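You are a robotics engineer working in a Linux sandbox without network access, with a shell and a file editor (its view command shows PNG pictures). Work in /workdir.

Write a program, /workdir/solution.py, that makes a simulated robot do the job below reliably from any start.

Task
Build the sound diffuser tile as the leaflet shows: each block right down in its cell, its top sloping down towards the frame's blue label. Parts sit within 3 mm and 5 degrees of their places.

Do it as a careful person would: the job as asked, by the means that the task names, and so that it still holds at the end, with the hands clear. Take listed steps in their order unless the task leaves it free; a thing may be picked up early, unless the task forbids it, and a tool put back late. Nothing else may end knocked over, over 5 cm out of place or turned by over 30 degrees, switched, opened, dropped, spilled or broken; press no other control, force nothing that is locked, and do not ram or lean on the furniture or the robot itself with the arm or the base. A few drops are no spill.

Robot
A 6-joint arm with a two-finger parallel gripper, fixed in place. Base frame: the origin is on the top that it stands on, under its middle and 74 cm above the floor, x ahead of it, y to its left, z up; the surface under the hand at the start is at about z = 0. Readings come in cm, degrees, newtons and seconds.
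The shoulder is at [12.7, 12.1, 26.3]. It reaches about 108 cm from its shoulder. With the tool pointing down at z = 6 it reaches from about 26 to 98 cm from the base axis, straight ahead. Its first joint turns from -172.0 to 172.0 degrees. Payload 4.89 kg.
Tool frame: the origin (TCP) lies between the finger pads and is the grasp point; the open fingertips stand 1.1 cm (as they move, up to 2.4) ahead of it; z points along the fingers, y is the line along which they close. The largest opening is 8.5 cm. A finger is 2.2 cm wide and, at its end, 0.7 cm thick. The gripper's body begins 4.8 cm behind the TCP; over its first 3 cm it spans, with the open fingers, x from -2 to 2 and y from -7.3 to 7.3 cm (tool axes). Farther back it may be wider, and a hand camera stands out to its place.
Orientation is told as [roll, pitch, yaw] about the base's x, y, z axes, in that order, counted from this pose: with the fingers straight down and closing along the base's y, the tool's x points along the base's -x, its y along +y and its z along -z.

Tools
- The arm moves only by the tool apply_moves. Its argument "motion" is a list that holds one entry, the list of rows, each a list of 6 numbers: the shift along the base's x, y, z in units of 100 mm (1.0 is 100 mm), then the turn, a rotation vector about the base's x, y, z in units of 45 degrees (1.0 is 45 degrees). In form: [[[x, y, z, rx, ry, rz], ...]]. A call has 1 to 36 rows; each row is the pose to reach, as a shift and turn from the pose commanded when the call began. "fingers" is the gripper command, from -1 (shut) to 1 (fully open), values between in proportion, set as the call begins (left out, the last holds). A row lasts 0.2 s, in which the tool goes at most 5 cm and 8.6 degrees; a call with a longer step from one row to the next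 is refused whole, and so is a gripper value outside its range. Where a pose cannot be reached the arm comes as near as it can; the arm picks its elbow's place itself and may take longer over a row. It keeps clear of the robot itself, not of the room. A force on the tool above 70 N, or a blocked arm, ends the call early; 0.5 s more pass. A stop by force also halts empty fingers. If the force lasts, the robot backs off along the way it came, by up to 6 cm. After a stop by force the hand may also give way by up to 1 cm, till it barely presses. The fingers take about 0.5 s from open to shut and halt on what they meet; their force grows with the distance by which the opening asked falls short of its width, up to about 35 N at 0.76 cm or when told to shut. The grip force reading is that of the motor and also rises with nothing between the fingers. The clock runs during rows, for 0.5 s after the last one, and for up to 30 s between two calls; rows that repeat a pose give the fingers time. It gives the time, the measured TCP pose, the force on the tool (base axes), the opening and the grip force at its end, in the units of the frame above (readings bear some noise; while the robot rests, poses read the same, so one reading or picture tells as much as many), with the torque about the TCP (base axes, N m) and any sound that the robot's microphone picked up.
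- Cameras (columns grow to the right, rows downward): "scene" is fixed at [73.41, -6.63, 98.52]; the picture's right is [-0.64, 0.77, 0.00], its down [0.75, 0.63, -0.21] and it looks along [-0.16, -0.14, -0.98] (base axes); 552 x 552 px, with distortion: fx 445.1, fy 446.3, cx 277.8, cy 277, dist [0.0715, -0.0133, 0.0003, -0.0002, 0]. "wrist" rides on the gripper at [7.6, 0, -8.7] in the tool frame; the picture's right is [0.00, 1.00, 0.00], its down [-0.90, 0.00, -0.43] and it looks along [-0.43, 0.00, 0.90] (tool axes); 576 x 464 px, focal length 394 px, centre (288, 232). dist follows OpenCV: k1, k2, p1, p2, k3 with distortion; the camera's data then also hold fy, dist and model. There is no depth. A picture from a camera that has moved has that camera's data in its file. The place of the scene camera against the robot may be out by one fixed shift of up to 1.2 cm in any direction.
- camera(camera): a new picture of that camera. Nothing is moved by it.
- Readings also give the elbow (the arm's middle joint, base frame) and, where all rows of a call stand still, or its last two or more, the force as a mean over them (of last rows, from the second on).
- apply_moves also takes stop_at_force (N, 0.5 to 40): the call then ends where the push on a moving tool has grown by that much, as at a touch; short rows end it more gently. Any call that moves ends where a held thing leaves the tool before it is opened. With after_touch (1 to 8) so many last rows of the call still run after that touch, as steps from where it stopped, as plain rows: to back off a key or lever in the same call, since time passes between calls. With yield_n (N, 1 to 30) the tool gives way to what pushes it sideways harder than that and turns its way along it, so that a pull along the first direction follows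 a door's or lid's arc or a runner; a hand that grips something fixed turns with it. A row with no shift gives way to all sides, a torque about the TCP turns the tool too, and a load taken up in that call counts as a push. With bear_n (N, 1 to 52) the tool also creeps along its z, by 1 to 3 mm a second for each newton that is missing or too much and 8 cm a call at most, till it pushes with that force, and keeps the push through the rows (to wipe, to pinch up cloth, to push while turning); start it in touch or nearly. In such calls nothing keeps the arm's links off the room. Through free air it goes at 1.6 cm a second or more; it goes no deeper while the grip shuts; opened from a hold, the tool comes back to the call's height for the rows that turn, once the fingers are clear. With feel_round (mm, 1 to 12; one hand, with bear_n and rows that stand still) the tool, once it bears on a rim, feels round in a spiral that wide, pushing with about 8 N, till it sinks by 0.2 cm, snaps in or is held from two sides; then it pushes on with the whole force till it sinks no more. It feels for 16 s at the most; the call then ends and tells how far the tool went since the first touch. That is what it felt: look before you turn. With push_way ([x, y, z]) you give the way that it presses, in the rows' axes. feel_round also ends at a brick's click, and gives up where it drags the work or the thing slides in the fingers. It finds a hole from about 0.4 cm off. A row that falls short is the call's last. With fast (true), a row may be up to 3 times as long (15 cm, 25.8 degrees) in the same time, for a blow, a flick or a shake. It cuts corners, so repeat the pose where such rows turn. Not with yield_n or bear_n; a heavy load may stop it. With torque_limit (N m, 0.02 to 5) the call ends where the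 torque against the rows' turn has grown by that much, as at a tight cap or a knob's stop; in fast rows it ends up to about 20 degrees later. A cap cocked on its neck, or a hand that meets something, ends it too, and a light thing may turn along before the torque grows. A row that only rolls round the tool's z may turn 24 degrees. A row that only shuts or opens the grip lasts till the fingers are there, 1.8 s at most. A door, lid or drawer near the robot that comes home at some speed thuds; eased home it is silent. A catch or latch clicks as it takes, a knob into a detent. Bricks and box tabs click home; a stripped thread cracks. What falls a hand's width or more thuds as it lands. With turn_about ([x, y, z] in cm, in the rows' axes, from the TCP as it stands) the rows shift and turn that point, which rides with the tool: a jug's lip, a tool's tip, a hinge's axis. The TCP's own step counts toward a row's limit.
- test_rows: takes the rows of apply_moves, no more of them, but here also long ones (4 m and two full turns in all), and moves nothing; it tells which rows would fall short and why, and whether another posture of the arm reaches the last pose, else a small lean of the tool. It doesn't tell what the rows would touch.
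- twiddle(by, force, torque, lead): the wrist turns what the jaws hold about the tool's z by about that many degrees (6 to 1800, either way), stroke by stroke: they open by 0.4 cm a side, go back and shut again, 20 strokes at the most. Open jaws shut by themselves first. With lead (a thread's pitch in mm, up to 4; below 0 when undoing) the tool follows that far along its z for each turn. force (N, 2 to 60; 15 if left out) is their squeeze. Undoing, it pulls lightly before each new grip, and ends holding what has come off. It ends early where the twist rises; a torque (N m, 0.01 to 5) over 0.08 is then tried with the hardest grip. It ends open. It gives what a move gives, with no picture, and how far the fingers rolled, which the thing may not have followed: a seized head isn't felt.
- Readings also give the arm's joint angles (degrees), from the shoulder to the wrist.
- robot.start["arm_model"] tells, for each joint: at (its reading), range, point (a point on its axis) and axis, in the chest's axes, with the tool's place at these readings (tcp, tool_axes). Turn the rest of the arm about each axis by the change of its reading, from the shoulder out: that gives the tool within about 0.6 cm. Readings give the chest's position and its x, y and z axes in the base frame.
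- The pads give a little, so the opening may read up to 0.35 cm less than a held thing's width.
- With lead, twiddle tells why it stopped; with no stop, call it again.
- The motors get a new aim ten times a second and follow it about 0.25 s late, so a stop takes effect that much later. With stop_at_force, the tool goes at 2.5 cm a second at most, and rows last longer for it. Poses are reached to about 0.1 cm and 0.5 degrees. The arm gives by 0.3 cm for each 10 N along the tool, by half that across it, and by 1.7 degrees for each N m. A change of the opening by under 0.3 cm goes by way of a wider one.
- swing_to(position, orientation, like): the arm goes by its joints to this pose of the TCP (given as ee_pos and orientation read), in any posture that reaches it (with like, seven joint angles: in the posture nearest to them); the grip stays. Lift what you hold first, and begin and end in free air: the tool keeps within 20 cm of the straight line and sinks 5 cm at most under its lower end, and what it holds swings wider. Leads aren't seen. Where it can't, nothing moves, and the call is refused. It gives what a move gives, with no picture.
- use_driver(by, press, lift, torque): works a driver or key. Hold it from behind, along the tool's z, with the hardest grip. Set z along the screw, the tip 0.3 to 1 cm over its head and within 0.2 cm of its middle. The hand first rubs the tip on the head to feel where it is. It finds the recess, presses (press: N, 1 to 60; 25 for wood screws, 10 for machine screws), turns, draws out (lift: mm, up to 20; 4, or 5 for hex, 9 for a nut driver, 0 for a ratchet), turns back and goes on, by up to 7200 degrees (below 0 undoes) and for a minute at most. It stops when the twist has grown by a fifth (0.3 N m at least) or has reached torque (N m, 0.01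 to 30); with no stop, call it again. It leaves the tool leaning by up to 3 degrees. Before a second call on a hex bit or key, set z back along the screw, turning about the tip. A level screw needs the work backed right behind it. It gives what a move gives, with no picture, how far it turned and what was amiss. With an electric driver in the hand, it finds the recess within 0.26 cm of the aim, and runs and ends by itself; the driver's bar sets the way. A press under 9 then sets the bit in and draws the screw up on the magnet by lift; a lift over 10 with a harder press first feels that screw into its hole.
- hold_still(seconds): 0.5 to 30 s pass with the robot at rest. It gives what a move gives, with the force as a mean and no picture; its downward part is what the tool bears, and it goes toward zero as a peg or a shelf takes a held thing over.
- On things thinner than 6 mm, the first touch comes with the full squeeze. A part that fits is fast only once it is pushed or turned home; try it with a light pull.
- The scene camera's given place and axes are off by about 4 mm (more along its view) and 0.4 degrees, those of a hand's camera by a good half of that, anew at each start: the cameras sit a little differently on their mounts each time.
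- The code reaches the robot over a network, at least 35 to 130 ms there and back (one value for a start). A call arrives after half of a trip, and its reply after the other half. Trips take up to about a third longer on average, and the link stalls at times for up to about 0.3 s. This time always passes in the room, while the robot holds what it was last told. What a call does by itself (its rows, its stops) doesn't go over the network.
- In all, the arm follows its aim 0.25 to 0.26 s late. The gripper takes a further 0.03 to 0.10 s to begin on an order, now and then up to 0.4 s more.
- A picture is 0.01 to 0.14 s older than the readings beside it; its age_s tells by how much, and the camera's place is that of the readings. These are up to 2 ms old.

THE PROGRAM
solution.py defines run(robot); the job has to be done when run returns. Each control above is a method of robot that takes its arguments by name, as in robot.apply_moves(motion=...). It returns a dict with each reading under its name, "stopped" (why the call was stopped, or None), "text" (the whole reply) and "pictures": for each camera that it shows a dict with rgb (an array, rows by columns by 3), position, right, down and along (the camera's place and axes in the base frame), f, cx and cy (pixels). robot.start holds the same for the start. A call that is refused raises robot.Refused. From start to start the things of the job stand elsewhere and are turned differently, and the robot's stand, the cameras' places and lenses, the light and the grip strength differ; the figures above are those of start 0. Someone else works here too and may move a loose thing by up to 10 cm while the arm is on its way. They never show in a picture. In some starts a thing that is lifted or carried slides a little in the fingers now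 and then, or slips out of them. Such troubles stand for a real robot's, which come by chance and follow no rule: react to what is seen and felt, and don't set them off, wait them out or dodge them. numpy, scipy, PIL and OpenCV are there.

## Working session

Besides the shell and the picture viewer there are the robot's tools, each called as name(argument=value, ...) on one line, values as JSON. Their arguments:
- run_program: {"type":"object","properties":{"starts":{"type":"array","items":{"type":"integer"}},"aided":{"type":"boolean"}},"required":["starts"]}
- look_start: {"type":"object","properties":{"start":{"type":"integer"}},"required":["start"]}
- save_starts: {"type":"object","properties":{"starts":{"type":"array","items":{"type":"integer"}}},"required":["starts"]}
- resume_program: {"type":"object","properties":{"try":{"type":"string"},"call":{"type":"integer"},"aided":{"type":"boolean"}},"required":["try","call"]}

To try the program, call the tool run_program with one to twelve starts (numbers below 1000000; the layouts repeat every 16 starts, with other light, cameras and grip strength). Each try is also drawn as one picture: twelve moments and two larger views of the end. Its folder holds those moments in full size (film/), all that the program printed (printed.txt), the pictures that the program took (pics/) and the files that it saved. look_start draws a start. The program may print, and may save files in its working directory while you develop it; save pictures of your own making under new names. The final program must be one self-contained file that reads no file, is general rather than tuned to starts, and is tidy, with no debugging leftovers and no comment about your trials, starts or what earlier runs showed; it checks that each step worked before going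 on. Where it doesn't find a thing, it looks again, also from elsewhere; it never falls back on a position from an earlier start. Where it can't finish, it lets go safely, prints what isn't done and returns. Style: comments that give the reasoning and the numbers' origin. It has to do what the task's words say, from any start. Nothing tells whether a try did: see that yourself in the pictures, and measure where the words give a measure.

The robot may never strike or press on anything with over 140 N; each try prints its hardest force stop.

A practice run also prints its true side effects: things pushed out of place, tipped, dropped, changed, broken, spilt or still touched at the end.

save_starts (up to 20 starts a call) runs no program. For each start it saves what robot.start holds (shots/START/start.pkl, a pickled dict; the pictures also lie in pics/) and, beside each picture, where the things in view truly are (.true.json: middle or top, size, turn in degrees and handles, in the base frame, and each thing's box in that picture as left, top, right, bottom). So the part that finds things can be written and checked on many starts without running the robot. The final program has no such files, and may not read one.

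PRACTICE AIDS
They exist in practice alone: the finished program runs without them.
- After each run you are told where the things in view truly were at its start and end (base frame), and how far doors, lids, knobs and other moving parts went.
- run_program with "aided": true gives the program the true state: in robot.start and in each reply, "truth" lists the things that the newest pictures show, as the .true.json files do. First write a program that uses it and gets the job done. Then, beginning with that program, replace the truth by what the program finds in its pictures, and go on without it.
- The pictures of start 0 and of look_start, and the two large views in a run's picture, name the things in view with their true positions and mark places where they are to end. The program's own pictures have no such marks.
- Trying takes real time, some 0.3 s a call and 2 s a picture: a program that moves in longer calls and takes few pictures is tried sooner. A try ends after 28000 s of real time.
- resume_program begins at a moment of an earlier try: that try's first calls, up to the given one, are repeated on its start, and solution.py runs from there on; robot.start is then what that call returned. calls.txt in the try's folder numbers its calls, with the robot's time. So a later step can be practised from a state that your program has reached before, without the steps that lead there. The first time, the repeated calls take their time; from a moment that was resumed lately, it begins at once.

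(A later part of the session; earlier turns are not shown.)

run_program(starts=[1013,1029,1044,1059,1016,1051,1055,1050], aided=true)

```text
start 1013: the program ran to its end; ended at 40 s after 24 calls; force stops 0; side effects: none; picture: runs/026_start1013/film.png
truly, at the start (base frame, cm): diffuser frame middle [55.8, -41.3, 1.3], turned 3.0 degrees; short diffuser block middle [81.8, -24.9, 2.3], turned -120.0 degrees; short diffuser block middle [30.4, -24.1, 2.3], turned 167.0 degrees; medium diffuser block middle [47.9, -19.9, 3.5], turned 41.0 degrees; medium diffuser block middle [85.9, -8.2, 3.5], turned 95.0 degrees; medium diffuser block middle [39.7, -23.9, 3.5], turned 75.0 degrees; tall diffuser block middle [72.7, -33.5, 4.8], turned 44.0 degrees; tall diffuser block middle [26.7, -33.6, 4.8], turned 161.0 degrees; tall diffuser block middle [81.2, -42.5, 4.8], turned 42.0 degrees; tallest diffuser block middle [32.6, -46.3, 6.0], turned 20.0 degrees; tallest diffuser block middle [89.3, -40.3, 6.0], turned -60.0 degrees; valve shield middle [10.7, -37.5, 2.7], turned 0.0 degrees; output valve middle [11.4, -29.0, 5.5], turned -180.0 degrees; rectifier valve middle [5.2, -29.0, 5.7], turned -180.0 degrees; valve shield middle [3.7, -37.5, 2.7], turned 0.0 degrees; small valve middle [8.4, -23.0, 3.9], turned -180.0 degrees
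truly, at the end (base frame, cm): diffuser frame middle [55.8, -41.3, 1.3], turned 3.0 degrees; short diffuser block middle [81.8, -24.9, 2.3], turned -120.0 degrees; short diffuser block middle [30.4, -24.1, 2.3], turned 167.0 degrees; medium diffuser block middle [47.9, -19.9, 3.5], turned 41.0 degrees; medium diffuser block middle [85.9, -8.2, 3.5], turned 95.0 degrees; medium diffuser block middle [39.7, -23.9, 3.5], turned 75.0 degrees; tall diffuser block middle [72.7, -33.5, 4.8], turned 44.0 degrees; tall diffuser block middle [26.7, -33.6, 4.8], turned 161.0 degrees; tall diffuser block middle [81.2, -42.5, 4.8], turned 42.0 degrees; tallest diffuser block middle [32.6, -46.3, 6.0], turned 20.0 degrees; tallest diffuser block middle [89.3, -40.3, 6.0], turned -60.0 degrees

start 1029: the program ran to its end; ended at 39 s after 24 calls; force stops 0; side effects: none; picture: runs/026_start1029/film.png
truly, at the start (base frame, cm): diffuser frame middle [55.8, -41.3, 1.3], turned 3.0 degrees; short diffuser block middle [81.8, -24.9, 2.3], turned -120.0 degrees; short diffuser block middle [30.4, -24.1, 2.3], turned 167.0 degrees; medium diffuser block middle [47.9, -19.9, 3.5], turned 41.0 degrees; medium diffuser block middle [85.9, -8.2, 3.5], turned 95.0 degrees; medium diffuser block middle [39.7, -23.9, 3.5], turned 75.0 degrees; tall diffuser block middle [72.7, -33.5, 4.8], turned 44.0 degrees; tall diffuser block middle [26.7, -33.6, 4.8], turned 161.0 degrees; tall diffuser block middle [81.2, -42.5, 4.8], turned 42.0 degrees; tallest diffuser block middle [32.6, -46.3, 6.0], turned 20.0 degrees; tallest diffuser block middle [89.3, -40.3, 6.0], turned -60.0 degrees
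truly, at the end (base frame, cm): diffuser frame middle [55.8, -41.3, 1.3], turned 3.0 degrees; short diffuser block middle [81.8, -24.9, 2.3], turned -120.0 degrees; short diffuser block middle [30.4, -24.1, 2.3], turned 167.0 degrees; medium diffuser block middle [47.9, -19.9, 3.5], turned 41.0 degrees; medium diffuser block middle [85.9, -8.2, 3.5], turned 95.0 degrees; medium diffuser block middle [39.7, -23.9, 3.5], turned 75.0 degrees; tall diffuser block middle [72.7, -33.5, 4.8], turned 44.0 degrees; tall diffuser block middle [26.7, -33.6, 4.8], turned 161.0 degrees; tall diffuser block middle [81.2, -42.5, 4.8], turned 42.0 degrees; tallest diffuser block middle [89.3, -40.3, 6.0], turned -60.0 degrees

start 1044: the program ran to its end; ended at 39 s after 26 calls; force stops 0; side effects: none; picture: runs/026_start1044/film.png
truly, at the start (base frame, cm): diffuser frame middle [35.7, -42.7, 1.3], turned 174.0 degrees; short diffuser block middle [24.0, -24.7, 2.3], turned -23.0 degrees; short diffuser block middle [23.3, -72.0, 2.3], turned -66.0 degrees; medium diffuser block middle [11.8, -50.0, 3.5], turned 113.0 degrees; medium diffuser block middle [15.9, -30.3, 3.5], turned 156.0 degrees; medium diffuser block middle [34.4, -56.7, 3.5], turned 159.0 degrees; tall diffuser block middle [35.5, -25.5, 4.8], turned 43.0 degrees; tall diffuser block middle [48.5, -72.2, 4.8], turned 39.0 degrees; tall diffuser block middle [49.0, -15.1, 4.8], turned -83.0 degrees; tallest diffuser block middle [39.9, -64.8, 6.0], turned -116.0 degrees; tallest diffuser block middle [32.9, -11.9, 6.0], turned -153.0 degrees; leaflet middle [57.6, -41.2, 20.3], turned -87.0 degrees
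truly, at the end (base frame, cm): diffuser frame middle [35.7, -42.7, 1.3], turned 174.0 degrees; short diffuser block middle [24.0, -24.7, 2.3], turned -23.0 degrees; short diffuser block middle [23.3, -72.0, 2.3], turned -66.0 degrees; medium diffuser block middle [11.8, -50.0, 3.5], turned 113.0 degrees; medium diffuser block middle [15.9, -30.3, 3.5], turned 156.0 degrees; medium diffuser block middle [34.4, -56.7, 3.5], turned 159.0 degrees; tall diffuser block middle [35.5, -25.5, 4.8], turned 43.0 degrees; tall diffuser block middle [48.5, -72.2, 4.8], turned 39.0 degrees; tall diffuser block middle [49.0, -15.1, 4.8], turned -83.0 degrees; tallest diffuser block middle [39.9, -64.8, 6.0], turned -116.0 degrees; tallest diffuser block middle [32.9, -11.9, 6.0], turned -153.0 degrees

start 1059: the program ran to its end; ended at 42 s after 24 calls; force stops 0; side effects: none; picture: runs/026_start1059/film.png
truly, at the start (base frame, cm): diffuser frame middle [14.2, -57.0, 1.3], turned 137.0 degrees; short diffuser block middle [32.7, -41.3, 2.3], turned -113.0 degrees; short diffuser block middle [10.4, -30.5, 2.3], turned 104.0 degrees; medium diffuser block middle [24.1, -31.8, 3.5], turned -51.0 degrees; medium diffuser block middle [42.4, -65.6, 3.5], turned 0.0 degrees; medium diffuser block middle [4.0, -34.9, 3.5], turned 58.0 degrees; tall diffuser block middle [27.3, -65.9, 4.8], turned 134.0 degrees; tall diffuser block middle [-10.1, -27.3, 4.8], turned 17.0 degrees; tall diffuser block middle [31.9, -71.9, 4.8], turned 36.0 degrees; tallest diffuser block middle [-6.7, -44.8, 6.0], turned 108.0 degrees; tallest diffuser block middle [32.3, -80.8, 6.0], turned -38.0 degrees; leaflet middle [-2.2, -71.5, 20.3], turned 135.0 degrees
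truly, at the end (base frame, cm): diffuser frame middle [14.2, -57.0, 1.3], turned 137.0 degrees; short diffuser block middle [32.7, -41.3, 2.3], turned -113.0 degrees; short diffuser block middle [10.4, -30.5, 2.3], turned 104.0 degrees; medium diffuser block middle [24.1, -31.8, 3.5], turned -51.0 degrees; medium diffuser block middle [42.4, -65.6, 3.5], turned 0.0 degrees; medium diffuser block middle [4.0, -34.9, 3.5], turned 58.0 degrees; tall diffuser block middle [27.3, -65.9, 4.8], turned 134.0 degrees; tall diffuser block middle [-10.1, -27.3, 4.8], turned 17.0 degrees; tall diffuser block middle [31.9, -71.9, 4.8], turned 36.0 degrees; tallest diffuser block middle [-6.7, -44.8, 6.0], turned 108.0 degrees; tallest diffuser block middle [32.3, -80.8, 6.0], turned -38.0 degrees

start 1016: the program ran to its end; ended at 38 s after 24 calls; force stops 0; side effects: none; picture: runs/026_start1016/film.png
truly, at the start (base frame, cm): diffuser frame middle [47.6, -36.3, 1.3], turned -65.0 degrees; short diffuser block middle [67.1, -20.7, 2.3], turned -117.0 degrees; short diffuser block middle [14.6, -32.2, 2.3], turned -154.0 degrees; medium diffuser block middle [37.5, -16.1, 3.5], turned -52.0 degrees; medium diffuser block middle [80.0, -28.8, 3.5], turned -170.0 degrees; medium diffuser block middle [30.0, -25.1, 3.5], turned 62.0 degrees; tall diffuser block middle [65.8, -32.6, 4.8], turned -66.0 degrees; tall diffuser block middle [68.4, -39.5, 4.8], turned -4.0 degrees; tallest diffuser block middle [28.8, -39.7, 6.0], turned -16.0 degrees; tallest diffuser block middle [78.4, -41.7, 6.0], turned 104.0 degrees; leaflet middle [47.5, -57.5, 20.3], turned -178.0 degrees
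truly, at the end (base frame, cm): diffuser frame middle [47.6, -36.3, 1.3], turned -65.0 degrees; short diffuser block middle [67.1, -20.7, 2.3], turned -117.0 degrees; short diffuser block middle [14.6, -32.2, 2.3], turned -154.0 degrees; medium diffuser block middle [37.5, -16.1, 3.5], turned -52.0 degrees; medium diffuser block middle [80.0, -28.8, 3.5], turned -170.0 degrees; medium diffuser block middle [30.0, -25.1, 3.5], turned 62.0 degrees; tall diffuser block middle [65.8, -32.6, 4.8], turned -66.0 degrees; tall diffuser block middle [21.7, -40.7, 4.8], turned 18.0 degrees; tall diffuser block middle [68.4, -39.5, 4.8], turned -4.0 degrees; tallest diffuser block middle [28.8, -39.7, 6.0], turned -16.0 degrees; tallest diffuser block middle [78.4, -41.7, 6.0], turned 104.0 degrees

start 1051: the program ran to its end; ended at 40 s after 24 calls; force stops 0; side effects: none; picture: runs/026_start1051/film.png
truly, at the start (base frame, cm): diffuser frame middle [55.6, -26.7, 1.3], turned 83.0 degrees; short diffuser block middle [73.5, -19.4, 2.3], turned -97.0 degrees; short diffuser block middle [27.8, -28.7, 2.3], turned -150.0 degrees; medium diffuser block middle [39.5, -23.5, 3.5], turned -21.0 degrees; medium diffuser block middle [84.9, -20.4, 3.5], turned -11.0 degrees; medium diffuser block middle [41.2, -38.4, 3.5], turned 115.0 degrees; tall diffuser block middle [79.9, -31.6, 4.8], turned 165.0 degrees; tall diffuser block middle [18.5, -25.2, 4.8], turned 102.0 degrees; tall diffuser block middle [72.9, -40.9, 4.8], turned -11.0 degrees; tallest diffuser block middle [29.9, -42.0, 6.0], turned -1.0 degrees; tallest diffuser block middle [89.3, -29.5, 6.0], turned -74.0 degrees; leaflet middle [58.2, -57.6, 20.3], turned 180.0 degrees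; output valve middle [11.4, -29.0, 5.5], turned 180.0 degrees; valve shield middle [10.7, -37.5, 2.7], turned 0.0 degrees; small valve middle [8.4, -23.0, 3.9], turned 180.0 degrees; rectifier valve middle [5.2, -29.0, 5.7], turned -180.0 degrees
truly, at the end (base frame, cm): diffuser frame middle [55.6, -26.7, 1.3], turned 83.0 degrees; short diffuser block middle [73.5, -19.4, 2.3], turned -97.0 degrees; medium diffuser block middle [39.5, -23.5, 3.5], turned -21.0 degrees; medium diffuser block middle [84.9, -20.4, 3.5], turned -11.0 degrees; tall diffuser block middle [79.9, -31.6, 4.8], turned 165.0 degrees; tall diffuser block middle [18.5, -25.2, 4.8], turned 102.0 degrees; tall diffuser block middle [72.9, -40.9, 4.8], turned -11.0 degrees; tallest diffuser block middle [29.9, -42.0, 6.0], turned -1.0 degrees; tallest diffuser block middle [89.3, -29.5, 6.0], turned -74.0 degrees

start 1055: the program ran to its end; ended at 39 s after 24 calls; force stops 0; side effects: none; picture: runs/026_start1055/film.png
truly, at the start (base frame, cm): diffuser frame middle [61.9, -36.7, 1.3], turned 173.0 degrees; short diffuser block middle [73.1, -13.6, 2.3], turned -92.0 degrees; short diffuser block middle [33.9, -16.0, 2.3], turned 156.0 degrees; medium diffuser block middle [43.8, -23.3, 3.5], turned 110.0 degrees; medium diffuser block middle [85.4, -11.3, 3.5], turned 31.0 degrees; medium diffuser block middle [41.1, -32.5, 3.5], turned 100.0 degrees; tall diffuser block middle [69.8, -20.6, 4.8], turned -161.0 degrees; tall diffuser block middle [33.4, -31.6, 4.8], turned 113.0 degrees; tall diffuser block middle [88.2, -38.2, 4.8], turned 83.0 degrees; tallest diffuser block middle [37.6, -39.5, 6.0], turned -173.0 degrees; tallest diffuser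 block middle [89.9, -24.0, 6.0], turned -156.0 degrees; leaflet middle [63.5, -57.6, 20.3], turned -179.0 degrees; output valve middle [16.4, -29.0, 5.5], turned 180.0 degrees; valve shield middle [15.7, -37.5, 2.7], turned 0.0 degrees
truly, at the end (base frame, cm): diffuser frame middle [61.9, -36.7, 1.3], turned 173.0 degrees; short diffuser block middle [73.1, -13.6, 2.3], turned -92.0 degrees; short diffuser block middle [33.9, -16.0, 2.3], turned 156.0 degrees; medium diffuser block middle [43.8, -23.3, 3.5], turned 110.0 degrees; medium diffuser block middle [85.4, -11.3, 3.5], turned 31.0 degrees; tall diffuser block middle [69.8, -20.6, 4.8], turned -161.0 degrees; tall diffuser block middle [33.4, -31.6, 4.8], turned 113.0 degrees; tall diffuser block middle [88.2, -38.2, 4.8], turned 83.0 degrees; tallest diffuser block middle [37.6, -39.5, 6.0], turned -173.0 degrees; tallest diffuser block middle [89.9, -24.0, 6.0], turned -156.0 degrees

start 1050: the program ran to its end; ended at 44 s after 25 calls; force stops 0; side effects: none; picture: runs/026_start1050/film.png
truly, at the start (base frame, cm): diffuser frame middle [58.8, -28.1, 1.3], turned 157.0 degrees; short diffuser block middle [78.1, -25.7, 2.3], turned -123.0 degrees; short diffuser block middle [35.7, -11.5, 2.3], turned -175.0 degrees; medium diffuser block middle [48.3, -11.2, 3.5], turned 31.0 degrees; medium diffuser block middle [81.0, -11.9, 3.5], turned 117.0 degrees; medium diffuser block middle [37.6, -21.9, 3.5], turned 92.0 degrees; tall diffuser block middle [81.3, -33.4, 4.8], turned -130.0 degrees; tall diffuser block middle [28.3, -32.1, 4.8], turned -136.0 degrees; tall diffuser block middle [85.2, -44.0, 4.8], turned -10.0 degrees; tallest diffuser block middle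 [33.1, -48.1, 6.0], turned 179.0 degrees; tallest diffuser block middle [91.3, -23.8, 6.0], turned -58.0 degrees
truly, at the end (base frame, cm): diffuser frame middle [58.8, -28.1, 1.3], turned 157.0 degrees; short diffuser block middle [78.1, -25.7, 2.3], turned -123.0 degrees; short diffuser block middle [35.7, -11.5, 2.3], turned -175.0 degrees; medium diffuser block middle [48.3, -11.2, 3.5], turned 31.0 degrees; medium diffuser block middle [81.0, -11.9, 3.5], turned 117.0 degrees; medium diffuser block middle [37.6, -21.9, 3.5], turned 92.0 degrees; tall diffuser block middle [81.3, -33.4, 4.8], turned -130.0 degrees; tall diffuser block middle [28.3, -32.1, 4.8], turned -136.0 degrees; tall diffuser block middle [85.2, -44.0, 4.8], turned -10.0 degrees; tallest diffuser block middle [91.3, -23.8, 6.0], turned -58.0 degrees
```

```bash
cd /workdir && ls && ls runs | tail -20 && wc -l src/*.py && cat mk.sh && for d in runs/026_*; do echo == $d; cat $d/log.txt | cut -c1-220; cat $d/printed.txt; done
```

```text
dbg.py
dev.py
drops1.py
dry.py
ed.py
exp1.py
exp2.py
exp3.py
exp3b.py
exp_common.py
geo0.py
harness.py
harness2.py
harness3.py
holds.py
holds2.py
kin0.py
lg.sh
lib0.py
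mk.sh
mkprobe.py
mont.py
pics
pics_at.py
probe_paths.npy
runs
shots
solution.py
src
src_v1
src_v2
start0
sv.py
t1.py
t10.py
t11.py
t12.py
t13.py
t14.py
t15.py
t16.py
t17.py
t18.py
t19.py
t2.py
t20.py
t21.py
t22.py
t23.py
t24.py
t25.py
t26.py
t27.py
t28.py
t29.py
t3.py
t30.py
t31.py
t32.py
t33.py
t34.py
t35.py
t36.py
t37.py
t38.py
t4.py
t5.py
t6.py
t7.py
t8.py
t9.py
v
020_start10
020_start2
021_start12
021_start4
022_start33
022_start36
022_start39
022_start40
022_start43
022_start45
022_start46
022_start47
026_start1013
026_start1016
026_start1029
026_start1044
026_start1050
026_start1051
026_start1055
026_start1059
  249 src/a_geometry.py
  124 src/b_robot.py
  517 src/c_vision.py
   57 src/d_arm.py
  345 src/e_plan.py
  458 src/f_job.py
 1750 total
#!/bin/bash
# usage: mk.sh [extra files]  -> solution.py
cd /workdir; cat src/[a-y]_*.py "$@" > solution.py
== runs/026_start1013
5s t=5 bearings 0 0.78 [ 58.21 -47.91]
25s t=23 frame 0.87 [-0.06  0.04] 0.36
31s t=30 leaflet 0.73 [ 58.09 -48.28] 179.03 wyrt-rtwtyw-
45s t=40 frame 0.80 [-0.3  -0.22] 0.91
45s t=40 cameras [-0.02 -0.2  -0.23  0.08 -0.38  0.17] [0. 0. 0. 0. 0. 0.]
46s t=40    cand red False [ 89.19 -40.51   5.58] 1.00 0.87 (0.91838187, 1.0)
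47s t=40    cand red False [ 89.27 -40.48   5.57] 1.00 0.53 (0.0, 2.830616e-05)
47s t=40    cand red False [ 32.4  -46.34   5.57] 1.00 0.84 (0.8710581, 1.0)
48s t=40    cand red False [ 32.48 -46.23   5.58] 1.00 0.41 (0.0, 0.049408402)
48s t=40    cand teal False [ 47.73 -19.99   3.08] 1.00 0.81 (0.82053703, 1.0)
49s t=40    cand teal False [ 39.53 -23.93   3.07] 1.00 0.80 (0.8138966, 1.0)
50s t=40    cand teal False [85.91 -8.36  3.08] 1.00 0.84 (0.8596122, 1.0)
51s t=40    cand yellow False [ 30.25 -24.07   1.83] 1.00 0.83 (0.8732049, 1.0)
51s t=40    cand yellow False [ 81.69 -25.03   1.82] 1.00 0.85 (0.8476545, 1.0)
52s t=40    cand white False [ 72.6  -33.65   4.32] 1.00 0.85 (0.9700401, 1.0)
52s t=40    cand white False [ 26.53 -33.59   4.33] 1.00 0.83 (0.86071706, 1.0)
53s t=40    cand white False [ 81.01 -42.7    4.32] 1.00 0.90 (0.98798084, 1.0)
53s t=40    cand white False [118.88 -10.54   4.32] 1.00 0.49 (0.86223197, 0.80662394)
53s t=40    cand white False [119.11 -13.3    4.32] 1.00 0.52 (0.8474864, 0.9898504)
54s t=40 survey [] 17 [('r', 89.2, -40.5, 5.6, -60, 1.0), ('r', 32.4, -46.3, 5.6, 18, 1.0), ('t', 47.7, -20.0, 3.1, 41, 1.0), ('t', 39.5, -23.9, 3.1, 75, 1.0), ('t', 85.9, -8.4, 3.1, 94, 1.0), ('y', 30.2, -24.1, 1.8, 167
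== runs/026_start1016
5s t=4 bearings 0 0.81 [ 46.81 -46.71]
22s t=20 frame 0.85 [ 0.18 -0.19] 0.68
29s t=28 leaflet 0.73 [ 47.49 -48.56] -179.31 wyrt-rtwtyw-
42s t=38 frame 0.77 [0.35 0.14] 0.16
42s t=38 cameras [-0.03  0.25 -0.11 -0.26 -0.14  0.16] [-0.28 -0.43  0.11  0.17 -0.24  0.32]
43s t=38    cand red False [ 28.66 -39.78   5.57] 1.00 0.91 (0.9384221, 1.0)
43s t=38    cand red False [ 78.24 -41.91   5.58] 1.00 0.87 (0.9434803, 1.0)
43s t=38    cand red False [ 28.59 -39.32   5.57] 1.00 0.40 (0.0014980867, 0.039069578)
44s t=38    cand teal False [ 37.44 -16.21   3.08] 1.00 0.82 (0.88446856, 1.0)
44s t=38    cand teal False [ 29.91 -25.16   3.08] 1.00 0.85 (0.8751128, 1.0)
45s t=38    cand teal False [ 79.92 -29.04   3.08] 1.00 0.86 (0.88632745, 1.0)
46s t=38    cand yellow False [ 67.03 -20.81   1.82] 1.00 0.82 (0.9116216, 1.0)
46s t=38    cand yellow False [ 14.51 -32.12   1.83] 1.00 0.88 (0.94495887, 1.0)
47s t=38    cand yellow False [ 14.63 -31.96   1.82] 1.00 0.52 (0.0, 0.013760653)
48s t=38    cand white False [ 65.69 -32.74   4.32] 1.00 0.87 (0.9775906, 1.0)
49s t=38    cand white False [ 68.23 -39.64   4.33] 1.00 0.91 (0.98633116, 0.9634081)
49s t=38    cand white False [ 21.48 -40.68   4.33] 1.00 0.88 (0.94683903, 1.0)
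50s t=38    cand white False [ -8.15 -29.07   4.33] 1.00 0.43 (0.511496, 0.98535156)
50s t=38    cand white False [  0.25 -28.9    4.32] 1.00 0.43 (0.54258907, 0.99819714)
51s t=38 survey [] 17 [('r', 28.7, -39.8, 5.6, -16, 1.0), ('r', 78.2, -41.9, 5.6, 103, 1.0), ('t', 37.4, -16.2, 3.1, -52, 1.0), ('t', 29.9, -25.2, 3.1, 61, 1.0), ('t', 79.9, -29.0, 3.1, -170, 1.0), ('y', 67.0, -20.8, 1.8
== runs/026_start1029
4s t=3 bearings 0 0.76 [ 57.64 -48.41]
23s t=21 frame 0.90 [-0.05 -0.5 ] 2.09
30s t=29 leaflet 0.69 [ 58.21 -47.98] 179.51 wyrt-rtwtyw-
43s t=39 frame 0.81 [-0.47 -0.16] 1.04
43s t=39 cameras [-0.21  0.31  0.03  0.07  0.08  0.21] [0. 0. 0. 0. 0. 0.]
44s t=39    cand red False [ 89.2  -40.18   5.58] 1.00 0.88 (0.88084704, 1.0)
44s t=39    cand red False [ 32.63 -46.21   5.57] 1.00 0.83 (0.8557723, 1.0)
44s t=39    cand red False [ 32.55 -46.38   5.57] 1.00 0.19 (0.3846154, 0.016785553)
45s t=39    cand teal False [ 47.83 -19.81   3.07] 1.00 0.86 (0.8204064, 1.0)
45s t=39    cand teal False [ 39.64 -23.8    3.07] 1.00 0.85 (0.8122895, 1.0)
45s t=39    cand teal False [85.82 -8.16  3.07] 1.00 0.82 (0.7985744, 1.0)
46s t=39    cand yellow False [ 30.35 -23.99   1.83] 1.00 0.85 (0.8779868, 1.0)
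46s t=39    cand yellow False [ 81.7  -24.79   1.82] 1.00 0.84 (0.8236374, 1.0)
47s t=39    cand white False [ 72.66 -33.45   4.32] 1.00 0.83 (0.9304657, 1.0)
48s t=39    cand white False [ 81.05 -42.34   4.32] 1.00 0.83 (0.941208, 1.0)
49s t=39    cand white False [ 26.7  -33.54   4.32] 1.00 0.87 (0.901478, 1.0)
49s t=39    cand white False [69.91 11.22  4.32] 1.00 0.47 (0.94900143, 0.5606303)
50s t=39 survey [] 18 [('r', 89.2, -40.2, 5.6, -59, 1.0), ('r', 32.6, -46.2, 5.6, 19, 1.0), ('t', 47.8, -19.8, 3.1, 41, 1.0), ('t', 39.6, -23.8, 3.1, 75, 1.0), ('t', 85.8, -8.2, 3.1, 95, 1.0), ('y', 30.3, -24.0, 1.8, 167
== runs/026_start1044
5s t=4 bearings 0 0.39 [ 23.07 -49.73]
10s t=7 bearings 35 0.64 [ 47.69 -41.99]
29s t=26 frame 0.88 [-0.02 -0.2 ] 0.02
34s t=29 leaflet 0.67 [ 48.58 -41.31] -88.81 wyrt-rtwtyw-
48s t=39 frame 0.87 [-0.46 -0.16] 1.17
49s t=39 cameras [-0.    0.12 -0.15 -0.36  0.03  0.08] [-0.19 -0.09 -0.48 -0.01 -0.15 -0.01]
49s t=39    cand red False [ 40.04 -64.85   5.57] 1.00 0.85 (0.8899401, 1.0)
50s t=39    cand red False [ 33.1  -11.89   5.58] 1.00 0.88 (0.9205987, 1.0)
51s t=39    cand red False [ 39.83 -64.78   5.57] 1.00 0.55 (0.0, 0.028023098)
51s t=39    cand red False [ 32.82 -12.16   5.57] 1.00 0.29 (0.0, 0.1068416)
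52s t=39    cand red False [ 42.74 -66.8    5.57] 1.00 0.36 (0.0, 0.38148212)
53s t=39    cand teal False [ 15.99 -30.26   3.08] 1.00 0.82 (0.8651811, 1.0)
53s t=39    cand teal False [ 34.59 -56.72   3.07] 1.00 0.82 (0.84911895, 1.0)
54s t=39    cand teal False [ 11.72 -50.     3.08] 1.00 0.63 (0.7733537, 1.0)
54s t=39    cand teal False [ 34.43 -56.57   3.08] 1.00 0.36 (0.0, 0.109813906)
54s t=39    cand teal False [ 15.93 -30.47   3.08] 1.00 0.32 (0.0, 0.14676966)
55s t=39    cand yellow False [ 24.16 -24.72   1.82] 1.00 0.85 (0.9032942, 1.0)
56s t=39    cand yellow False [ 23.4  -72.     1.82] 1.00 0.83 (0.8598647, 1.0)
56s t=39    cand white False [ 35.65 -25.5    4.32] 1.00 0.89 (0.9634546, 1.0)
57s t=39    cand white False [ 48.56 -72.29   4.32] 1.00 0.90 (0.95119506, 1.0)
57s t=39    cand white False [ 49.19 -15.23   4.32] 1.00 0.92 (0.9885788, 1.0)
57s t=39    cand white False [ 37.87 -95.15   4.32] 1.00 0.25 (0.20540382, 1.0)
57s t=39    cand white False [ 70.39 -87.06   4.33] 1.00 0.48 (0.9557853, 1.0)
58s t=39    cand white False [  7.59 -20.1    4.32] 1.00 0.24 (0.48951763, 0.19764957)
60s t=39    cand teal True [ 11.9  -49.93   3.08] 1.00 0.77 (0.78448606, 1.0)
62s t=39    cand teal True [  9.78 -49.38   2.23] 0.00 0.40 (0.0, 0.38957164)
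63s t=39 survey [] 14 [('r', 40.0, -64.8, 5.6, -115, 1.0), ('r', 33.1, -11.9, 5.6, -153, 1.0), ('t', 16.0, -30.3, 3.1, 156, 1.0), ('t', 34.6, -56.7, 3.1, 158, 1.0), ('y', 24.2, -24.7, 1.8, -24, 1.0), ('y', 23.4, -72.0, 1
== runs/026_start1050
4s t=3 bearings 0 0.74 [ 58.87 -47.42]
22s t=22 frame 0.86 [ 0.1  -0.27] 0.84
29s t=29 leaflet 0.73 [ 59.53 -48.06] 176.88 wyrt-rtwtyw-
45s t=43 frame 0.85 [-0.17 -0.26] 0.85
46s t=43 cameras [ 0.06  0.01 -0.15 -0.03 -0.19  0.21] [-0.35  0.06 -0.01  0.05 -0.2  -0.35]
46s t=43    cand red False [ 91.36 -23.68   5.58] 1.00 0.91 (0.9142767, 1.0)
47s t=43    cand red False [ 33.17 -48.05   5.58] 1.00 0.92 (0.8867007, 1.0)
48s t=43    cand red False [ 33.11 -48.33   5.58] 1.00 0.54 (0.0, 0.0052083335)
48s t=43    cand teal False [ 81.05 -11.78   3.08] 1.00 0.88 (0.8587529, 1.0)
49s t=43    cand teal False [ 48.29 -11.17   3.07] 1.00 0.86 (0.8668055, 1.0)
50s t=43    cand teal False [ 37.59 -21.86   3.08] 1.00 0.86 (0.8607397, 1.0)
50s t=43    cand yellow False [ 35.72 -11.46   1.82] 1.00 0.90 (0.95407176, 1.0)
50s t=43    cand yellow False [ 78.16 -25.51   1.82] 1.00 0.86 (0.89821494, 1.0)
51s t=43    cand white False [119.88 -34.04   4.33] 1.00 0.55 (0.9775532, 1.0)
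51s t=43    cand white False [120.02 -24.46   4.33] 1.00 0.53 (0.9694909, 0.99994993)
51s t=43    cand white False [120.46 -26.76   4.33] 1.00 0.54 (0.9950038, 1.0)
52s t=43    cand white False [ 81.25 -33.32   4.32] 1.00 0.91 (0.97807074, 1.0)
52s t=43    cand white False [ 28.3  -32.     4.33] 1.00 0.88 (0.88390344, 1.0)
52s t=43    cand white False [ 85.16 -43.82   4.33] 1.00 0.89 (0.9783399, 1.0)
52s t=43 survey [] 29 [('r', 91.4, -23.7, 5.6, -57, 1.0), ('r', 33.2, -48.1, 5.6, 180, 1.0), ('t', 81.1, -11.8, 3.1, 117, 1.0), ('t', 48.3, -11.2, 3.1, 31, 1.0), ('t', 37.6, -21.9, 3.1, 93, 1.0), ('y', 35.7, -11.5, 1.8, 
== runs/026_start1051
5s t=4 bearings 0 0.81 [ 58.33 -48.22]
24s t=22 frame 0.89 [-0.19 -0.04] 0.25
31s t=30 leaflet 0.71 [ 58.36 -48.43] 179.52 wyrt-rtwtyw-
45s t=40 frame 0.79 [0.38 0.16] 1.14
46s t=40 cameras [ 0.08 -0.05  0.02  0.08  0.4  -0.45] [-0.13  0.37 -0.55  0.16 -0.04 -0.19]
46s t=40    cand red False [ 89.35 -29.41   5.57] 1.00 0.84 (0.9207638, 1.0)
47s t=40    cand red False [ 30.05 -42.17   5.58] 1.00 0.87 (0.9237536, 1.0)
47s t=40    cand red False [ 30.19 -42.     5.57] 1.00 0.37 (0.0, 0.082653984)
48s t=40    cand red False [ 89.12 -29.16   5.58] 1.00 0.54 (0.0, 0.08656731)
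48s t=40    cand red False [ 89.13 -29.18   5.58] 1.00 0.51 (0.0, 0.08043903)
49s t=40    cand teal False [ 85.   -20.28   3.08] 1.00 0.83 (0.863565, 1.0)
49s t=40    cand teal False [ 41.34 -38.47   3.07] 1.00 0.85 (0.8656719, 1.0)
50s t=40    cand teal False [ 39.65 -23.49   3.07] 1.00 0.81 (0.86788607, 1.0)
51s t=40    cand yellow False [ 73.55 -19.41   1.82] 1.00 0.85 (0.9483575, 1.0)
51s t=40    cand yellow False [ 27.93 -28.78   1.83] 1.00 0.85 (0.9428473, 1.0)
51s t=40    cand white False [ 80.03 -31.58   4.33] 1.00 0.84 (0.97870725, 1.0)
52s t=40    cand white False [ 73.01 -40.87   4.32] 1.00 0.90 (0.97149986, 1.0)
52s t=40    cand white False [ 15.72 -26.5    4.32] 1.00 0.58 (0.7427135, 1.0)
52s t=40    cand white False [  5.15 -18.29   4.32] 1.00 0.50 (1.0, 1.0)
52s t=40    cand white False [ 13.74 -35.4    4.32] 1.00 0.31 (0.2450149, 1.0)
55s t=40    cand white True [ 14.64 -27.42   4.32] 1.00 0.56 (0.67166895, 1.0)
57s t=40    cand white True [  4.12 -18.89   4.32] 1.00 0.50 (0.999726, 1.0)
59s t=40    cand white True [ 10.84 -34.29   2.23] 0.00 0.37 (0.4142832, 1.0)
61s t=40    cand white True [  4.29 -24.     2.23] 0.00 0.50 (0.643584, 1.0)
63s t=40    cand white True [ 56.57 -19.15   4.32] 1.00 0.44 (0.40122452, 1.0)
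64s t=40    cand white True [ 18.54 -25.25   4.32] 1.00 0.86 (0.87285566, 1.0)
64s t=40 survey [] 18 [('r', 89.3, -29.4, 5.6, -74, 1.0), ('r', 30.0, -42.2, 5.6, -1, 1.0), ('t', 85.0, -20.3, 3.1, -10, 1.0), ('t', 41.3, -38.5, 3.1, 116, 1.0), ('t', 39.6, -23.5, 3.1, -21, 1.0), ('y', 73.5, -19.4, 1.8,
== runs/026_start1055
5s t=4 bearings 0 0.81 [ 63.35 -48.95]
22s t=21 frame 0.86 [ 0.28 -0.25] 0.16
29s t=29 leaflet 0.72 [ 62.93 -48.28] -179.29 wyrt-rtwtyw-
42s t=38 frame 0.88 [ 0.51 -0.28] 0.54
42s t=38 cameras [-0.08 -0.04 -0.35  0.07 -0.14  0.12] [ 0.07  0.44 -0.33 -0.02  0.05  0.07]
42s t=38    cand red False [ 37.59 -39.56   5.57] 1.00 0.90 (0.90389067, 1.0)
43s t=38    cand red False [ 89.86 -24.12   5.58] 1.00 0.92 (0.9245277, 1.0)
43s t=38    cand red False [ 37.69 -39.54   5.58] 1.00 0.00 (0.0, 0.019057121)
43s t=38    cand red False [ 90.01 -24.42   5.57] 1.00 0.38 (0.0, 0.101088375)
43s t=38    cand red False [ 37.56 -39.43   5.57] 1.00 0.32 (0.0, 0.004429914)
44s t=38    cand teal False [ 85.41 -11.43   3.08] 1.00 0.74 (0.8705485, 1.0)
44s t=38    cand teal False [ 43.77 -23.38   3.08] 1.00 0.88 (0.86517996, 1.0)
44s t=38    cand teal False [ 41.06 -32.57   3.08] 1.00 0.87 (0.89351094, 1.0)
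44s t=38    cand teal False [ 40.93 -32.36   3.07] 1.00 0.36 (0.0, 0.04272735)
45s t=38    cand yellow False [ 73.12 -13.62   1.82] 1.00 0.93 (0.95576334, 1.0)
45s t=38    cand yellow False [ 33.85 -16.03   1.82] 1.00 0.91 (0.93072325, 1.0)
46s t=38    cand white False [ 88.09 -38.21   4.33] 1.00 0.91 (0.9845144, 1.0)
47s t=38    cand white False [ 69.74 -20.62   4.33] 1.00 0.87 (0.9761408, 1.0)
48s t=38    cand white False [ 33.41 -31.61   4.32] 1.00 0.90 (0.97781384, 1.0)
49s t=38    cand white False [ 14.64 -29.48   4.33] 1.00 0.44 (0.53130186, 1.0)
49s t=38    cand white False [ 87.94 -38.13   4.33] 1.00 0.33 (0.007735337, 0.12823851)
50s t=38    cand white False [ 33.53 -31.55   4.33] 1.00 0.00 (0.0, 0.010032719)
50s t=38    cand teal True [ 85.38 -11.41   3.08] 1.00 0.90 (0.90443265, 1.0)
51s t=38 survey [] 22 [('r', 37.6, -39.6, 5.6, -173, 1.0), ('r', 89.9, -24.1, 5.6, -156, 1.0), ('t', 43.8, -23.4, 3.1, 110, 1.0), ('t', 41.1, -32.6, 3.1, 100, 1.0), ('y', 73.1, -13.6, 1.8, -92, 1.0), ('y', 33.9, -16.0, 1
== runs/026_start1059
5s t=4 bearings 0 0.73 [  5.11 -64.24]
25s t=22 frame 0.85 [-0.07 -0.18] 0.02
31s t=29 leaflet 0.73 [  4.53 -65.21] 133.99 wyrt-rtwtyw-
47s t=42 frame 0.82 [0.19 0.05] 0.16
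48s t=42 cameras [-0.13  0.12  0.24  0.22  0.32  0.26] [-0.28 -0.56  0.32  0.01 -0.08  0.13]
48s t=42    cand red False [ 32.3  -80.85   5.57] 1.00 0.85 (0.89854205, 1.0)
49s t=42    cand red False [ -6.77 -44.93   5.57] 1.00 0.86 (0.90052265, 1.0)
49s t=42    cand red False [ -6.7  -44.92   5.57] 1.00 0.46 (0.0, 0.01304914)
50s t=42    cand red False [ 32.18 -80.56   5.58] 1.00 0.00 (0.0, 0.09045941)
51s t=42    cand red False [-11.27 -47.31   5.57] 1.00 0.33 (0.0, 0.4663298)
52s t=42    cand red False [ 31.41 -80.66   5.58] 1.00 0.19 (0.0, 0.21390964)
52s t=42    cand teal False [ 42.35 -65.61   3.08] 1.00 0.88 (0.8813511, 1.0)
53s t=42    cand teal False [ 24.04 -31.78   3.07] 1.00 0.92 (0.89055765, 1.0)
53s t=42    cand teal False [  3.94 -34.99   3.08] 1.00 0.88 (0.85721934, 1.0)
53s t=42    cand teal False [  3.65 -35.08   3.07] 1.00 0.00 (0.0, 0.043122366)
54s t=42    cand yellow False [ 32.68 -41.33   1.82] 1.00 0.90 (0.9544662, 1.0)
54s t=42    cand yellow False [ 10.38 -30.53   1.83] 1.00 0.87 (0.91427714, 1.0)
54s t=42    cand yellow False [ 10.45 -30.6    1.82] 1.00 0.28 (0.0, 0.045454547)
55s t=42    cand white False [ 27.31 -65.91   4.32] 1.00 0.92 (0.9823881, 1.0)
55s t=42    cand white False [ 31.85 -71.88   4.32] 1.00 0.95 (0.97709376, 1.0)
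55s t=42    cand white False [-10.16 -27.34   4.32] 1.00 0.88 (0.8499018, 1.0)
55s t=42    cand white False [-25.55 -10.71   4.32] 1.00 0.56 (0.7073251, 1.0)
56s t=42    cand white False [-32.52 -11.68   4.32] 1.00 0.61 (0.6554218, 1.0)
56s t=42    cand white False [ 31.73 -71.38   4.32] 1.00 0.28 (0.02176865, 0.15757713)
56s t=42 survey [] 27 [('r', 32.3, -80.9, 5.6, -38, 1.0), ('r', -6.8, -44.9, 5.6, 108, 1.0), ('t', 42.4, -65.6, 3.1, 1, 1.0), ('t', 24.0, -31.8, 3.1, -51, 1.0), ('t', 3.9, -35.0, 3.1, 58, 1.0), ('y', 32.7, -41.3, 1.8, -1
```

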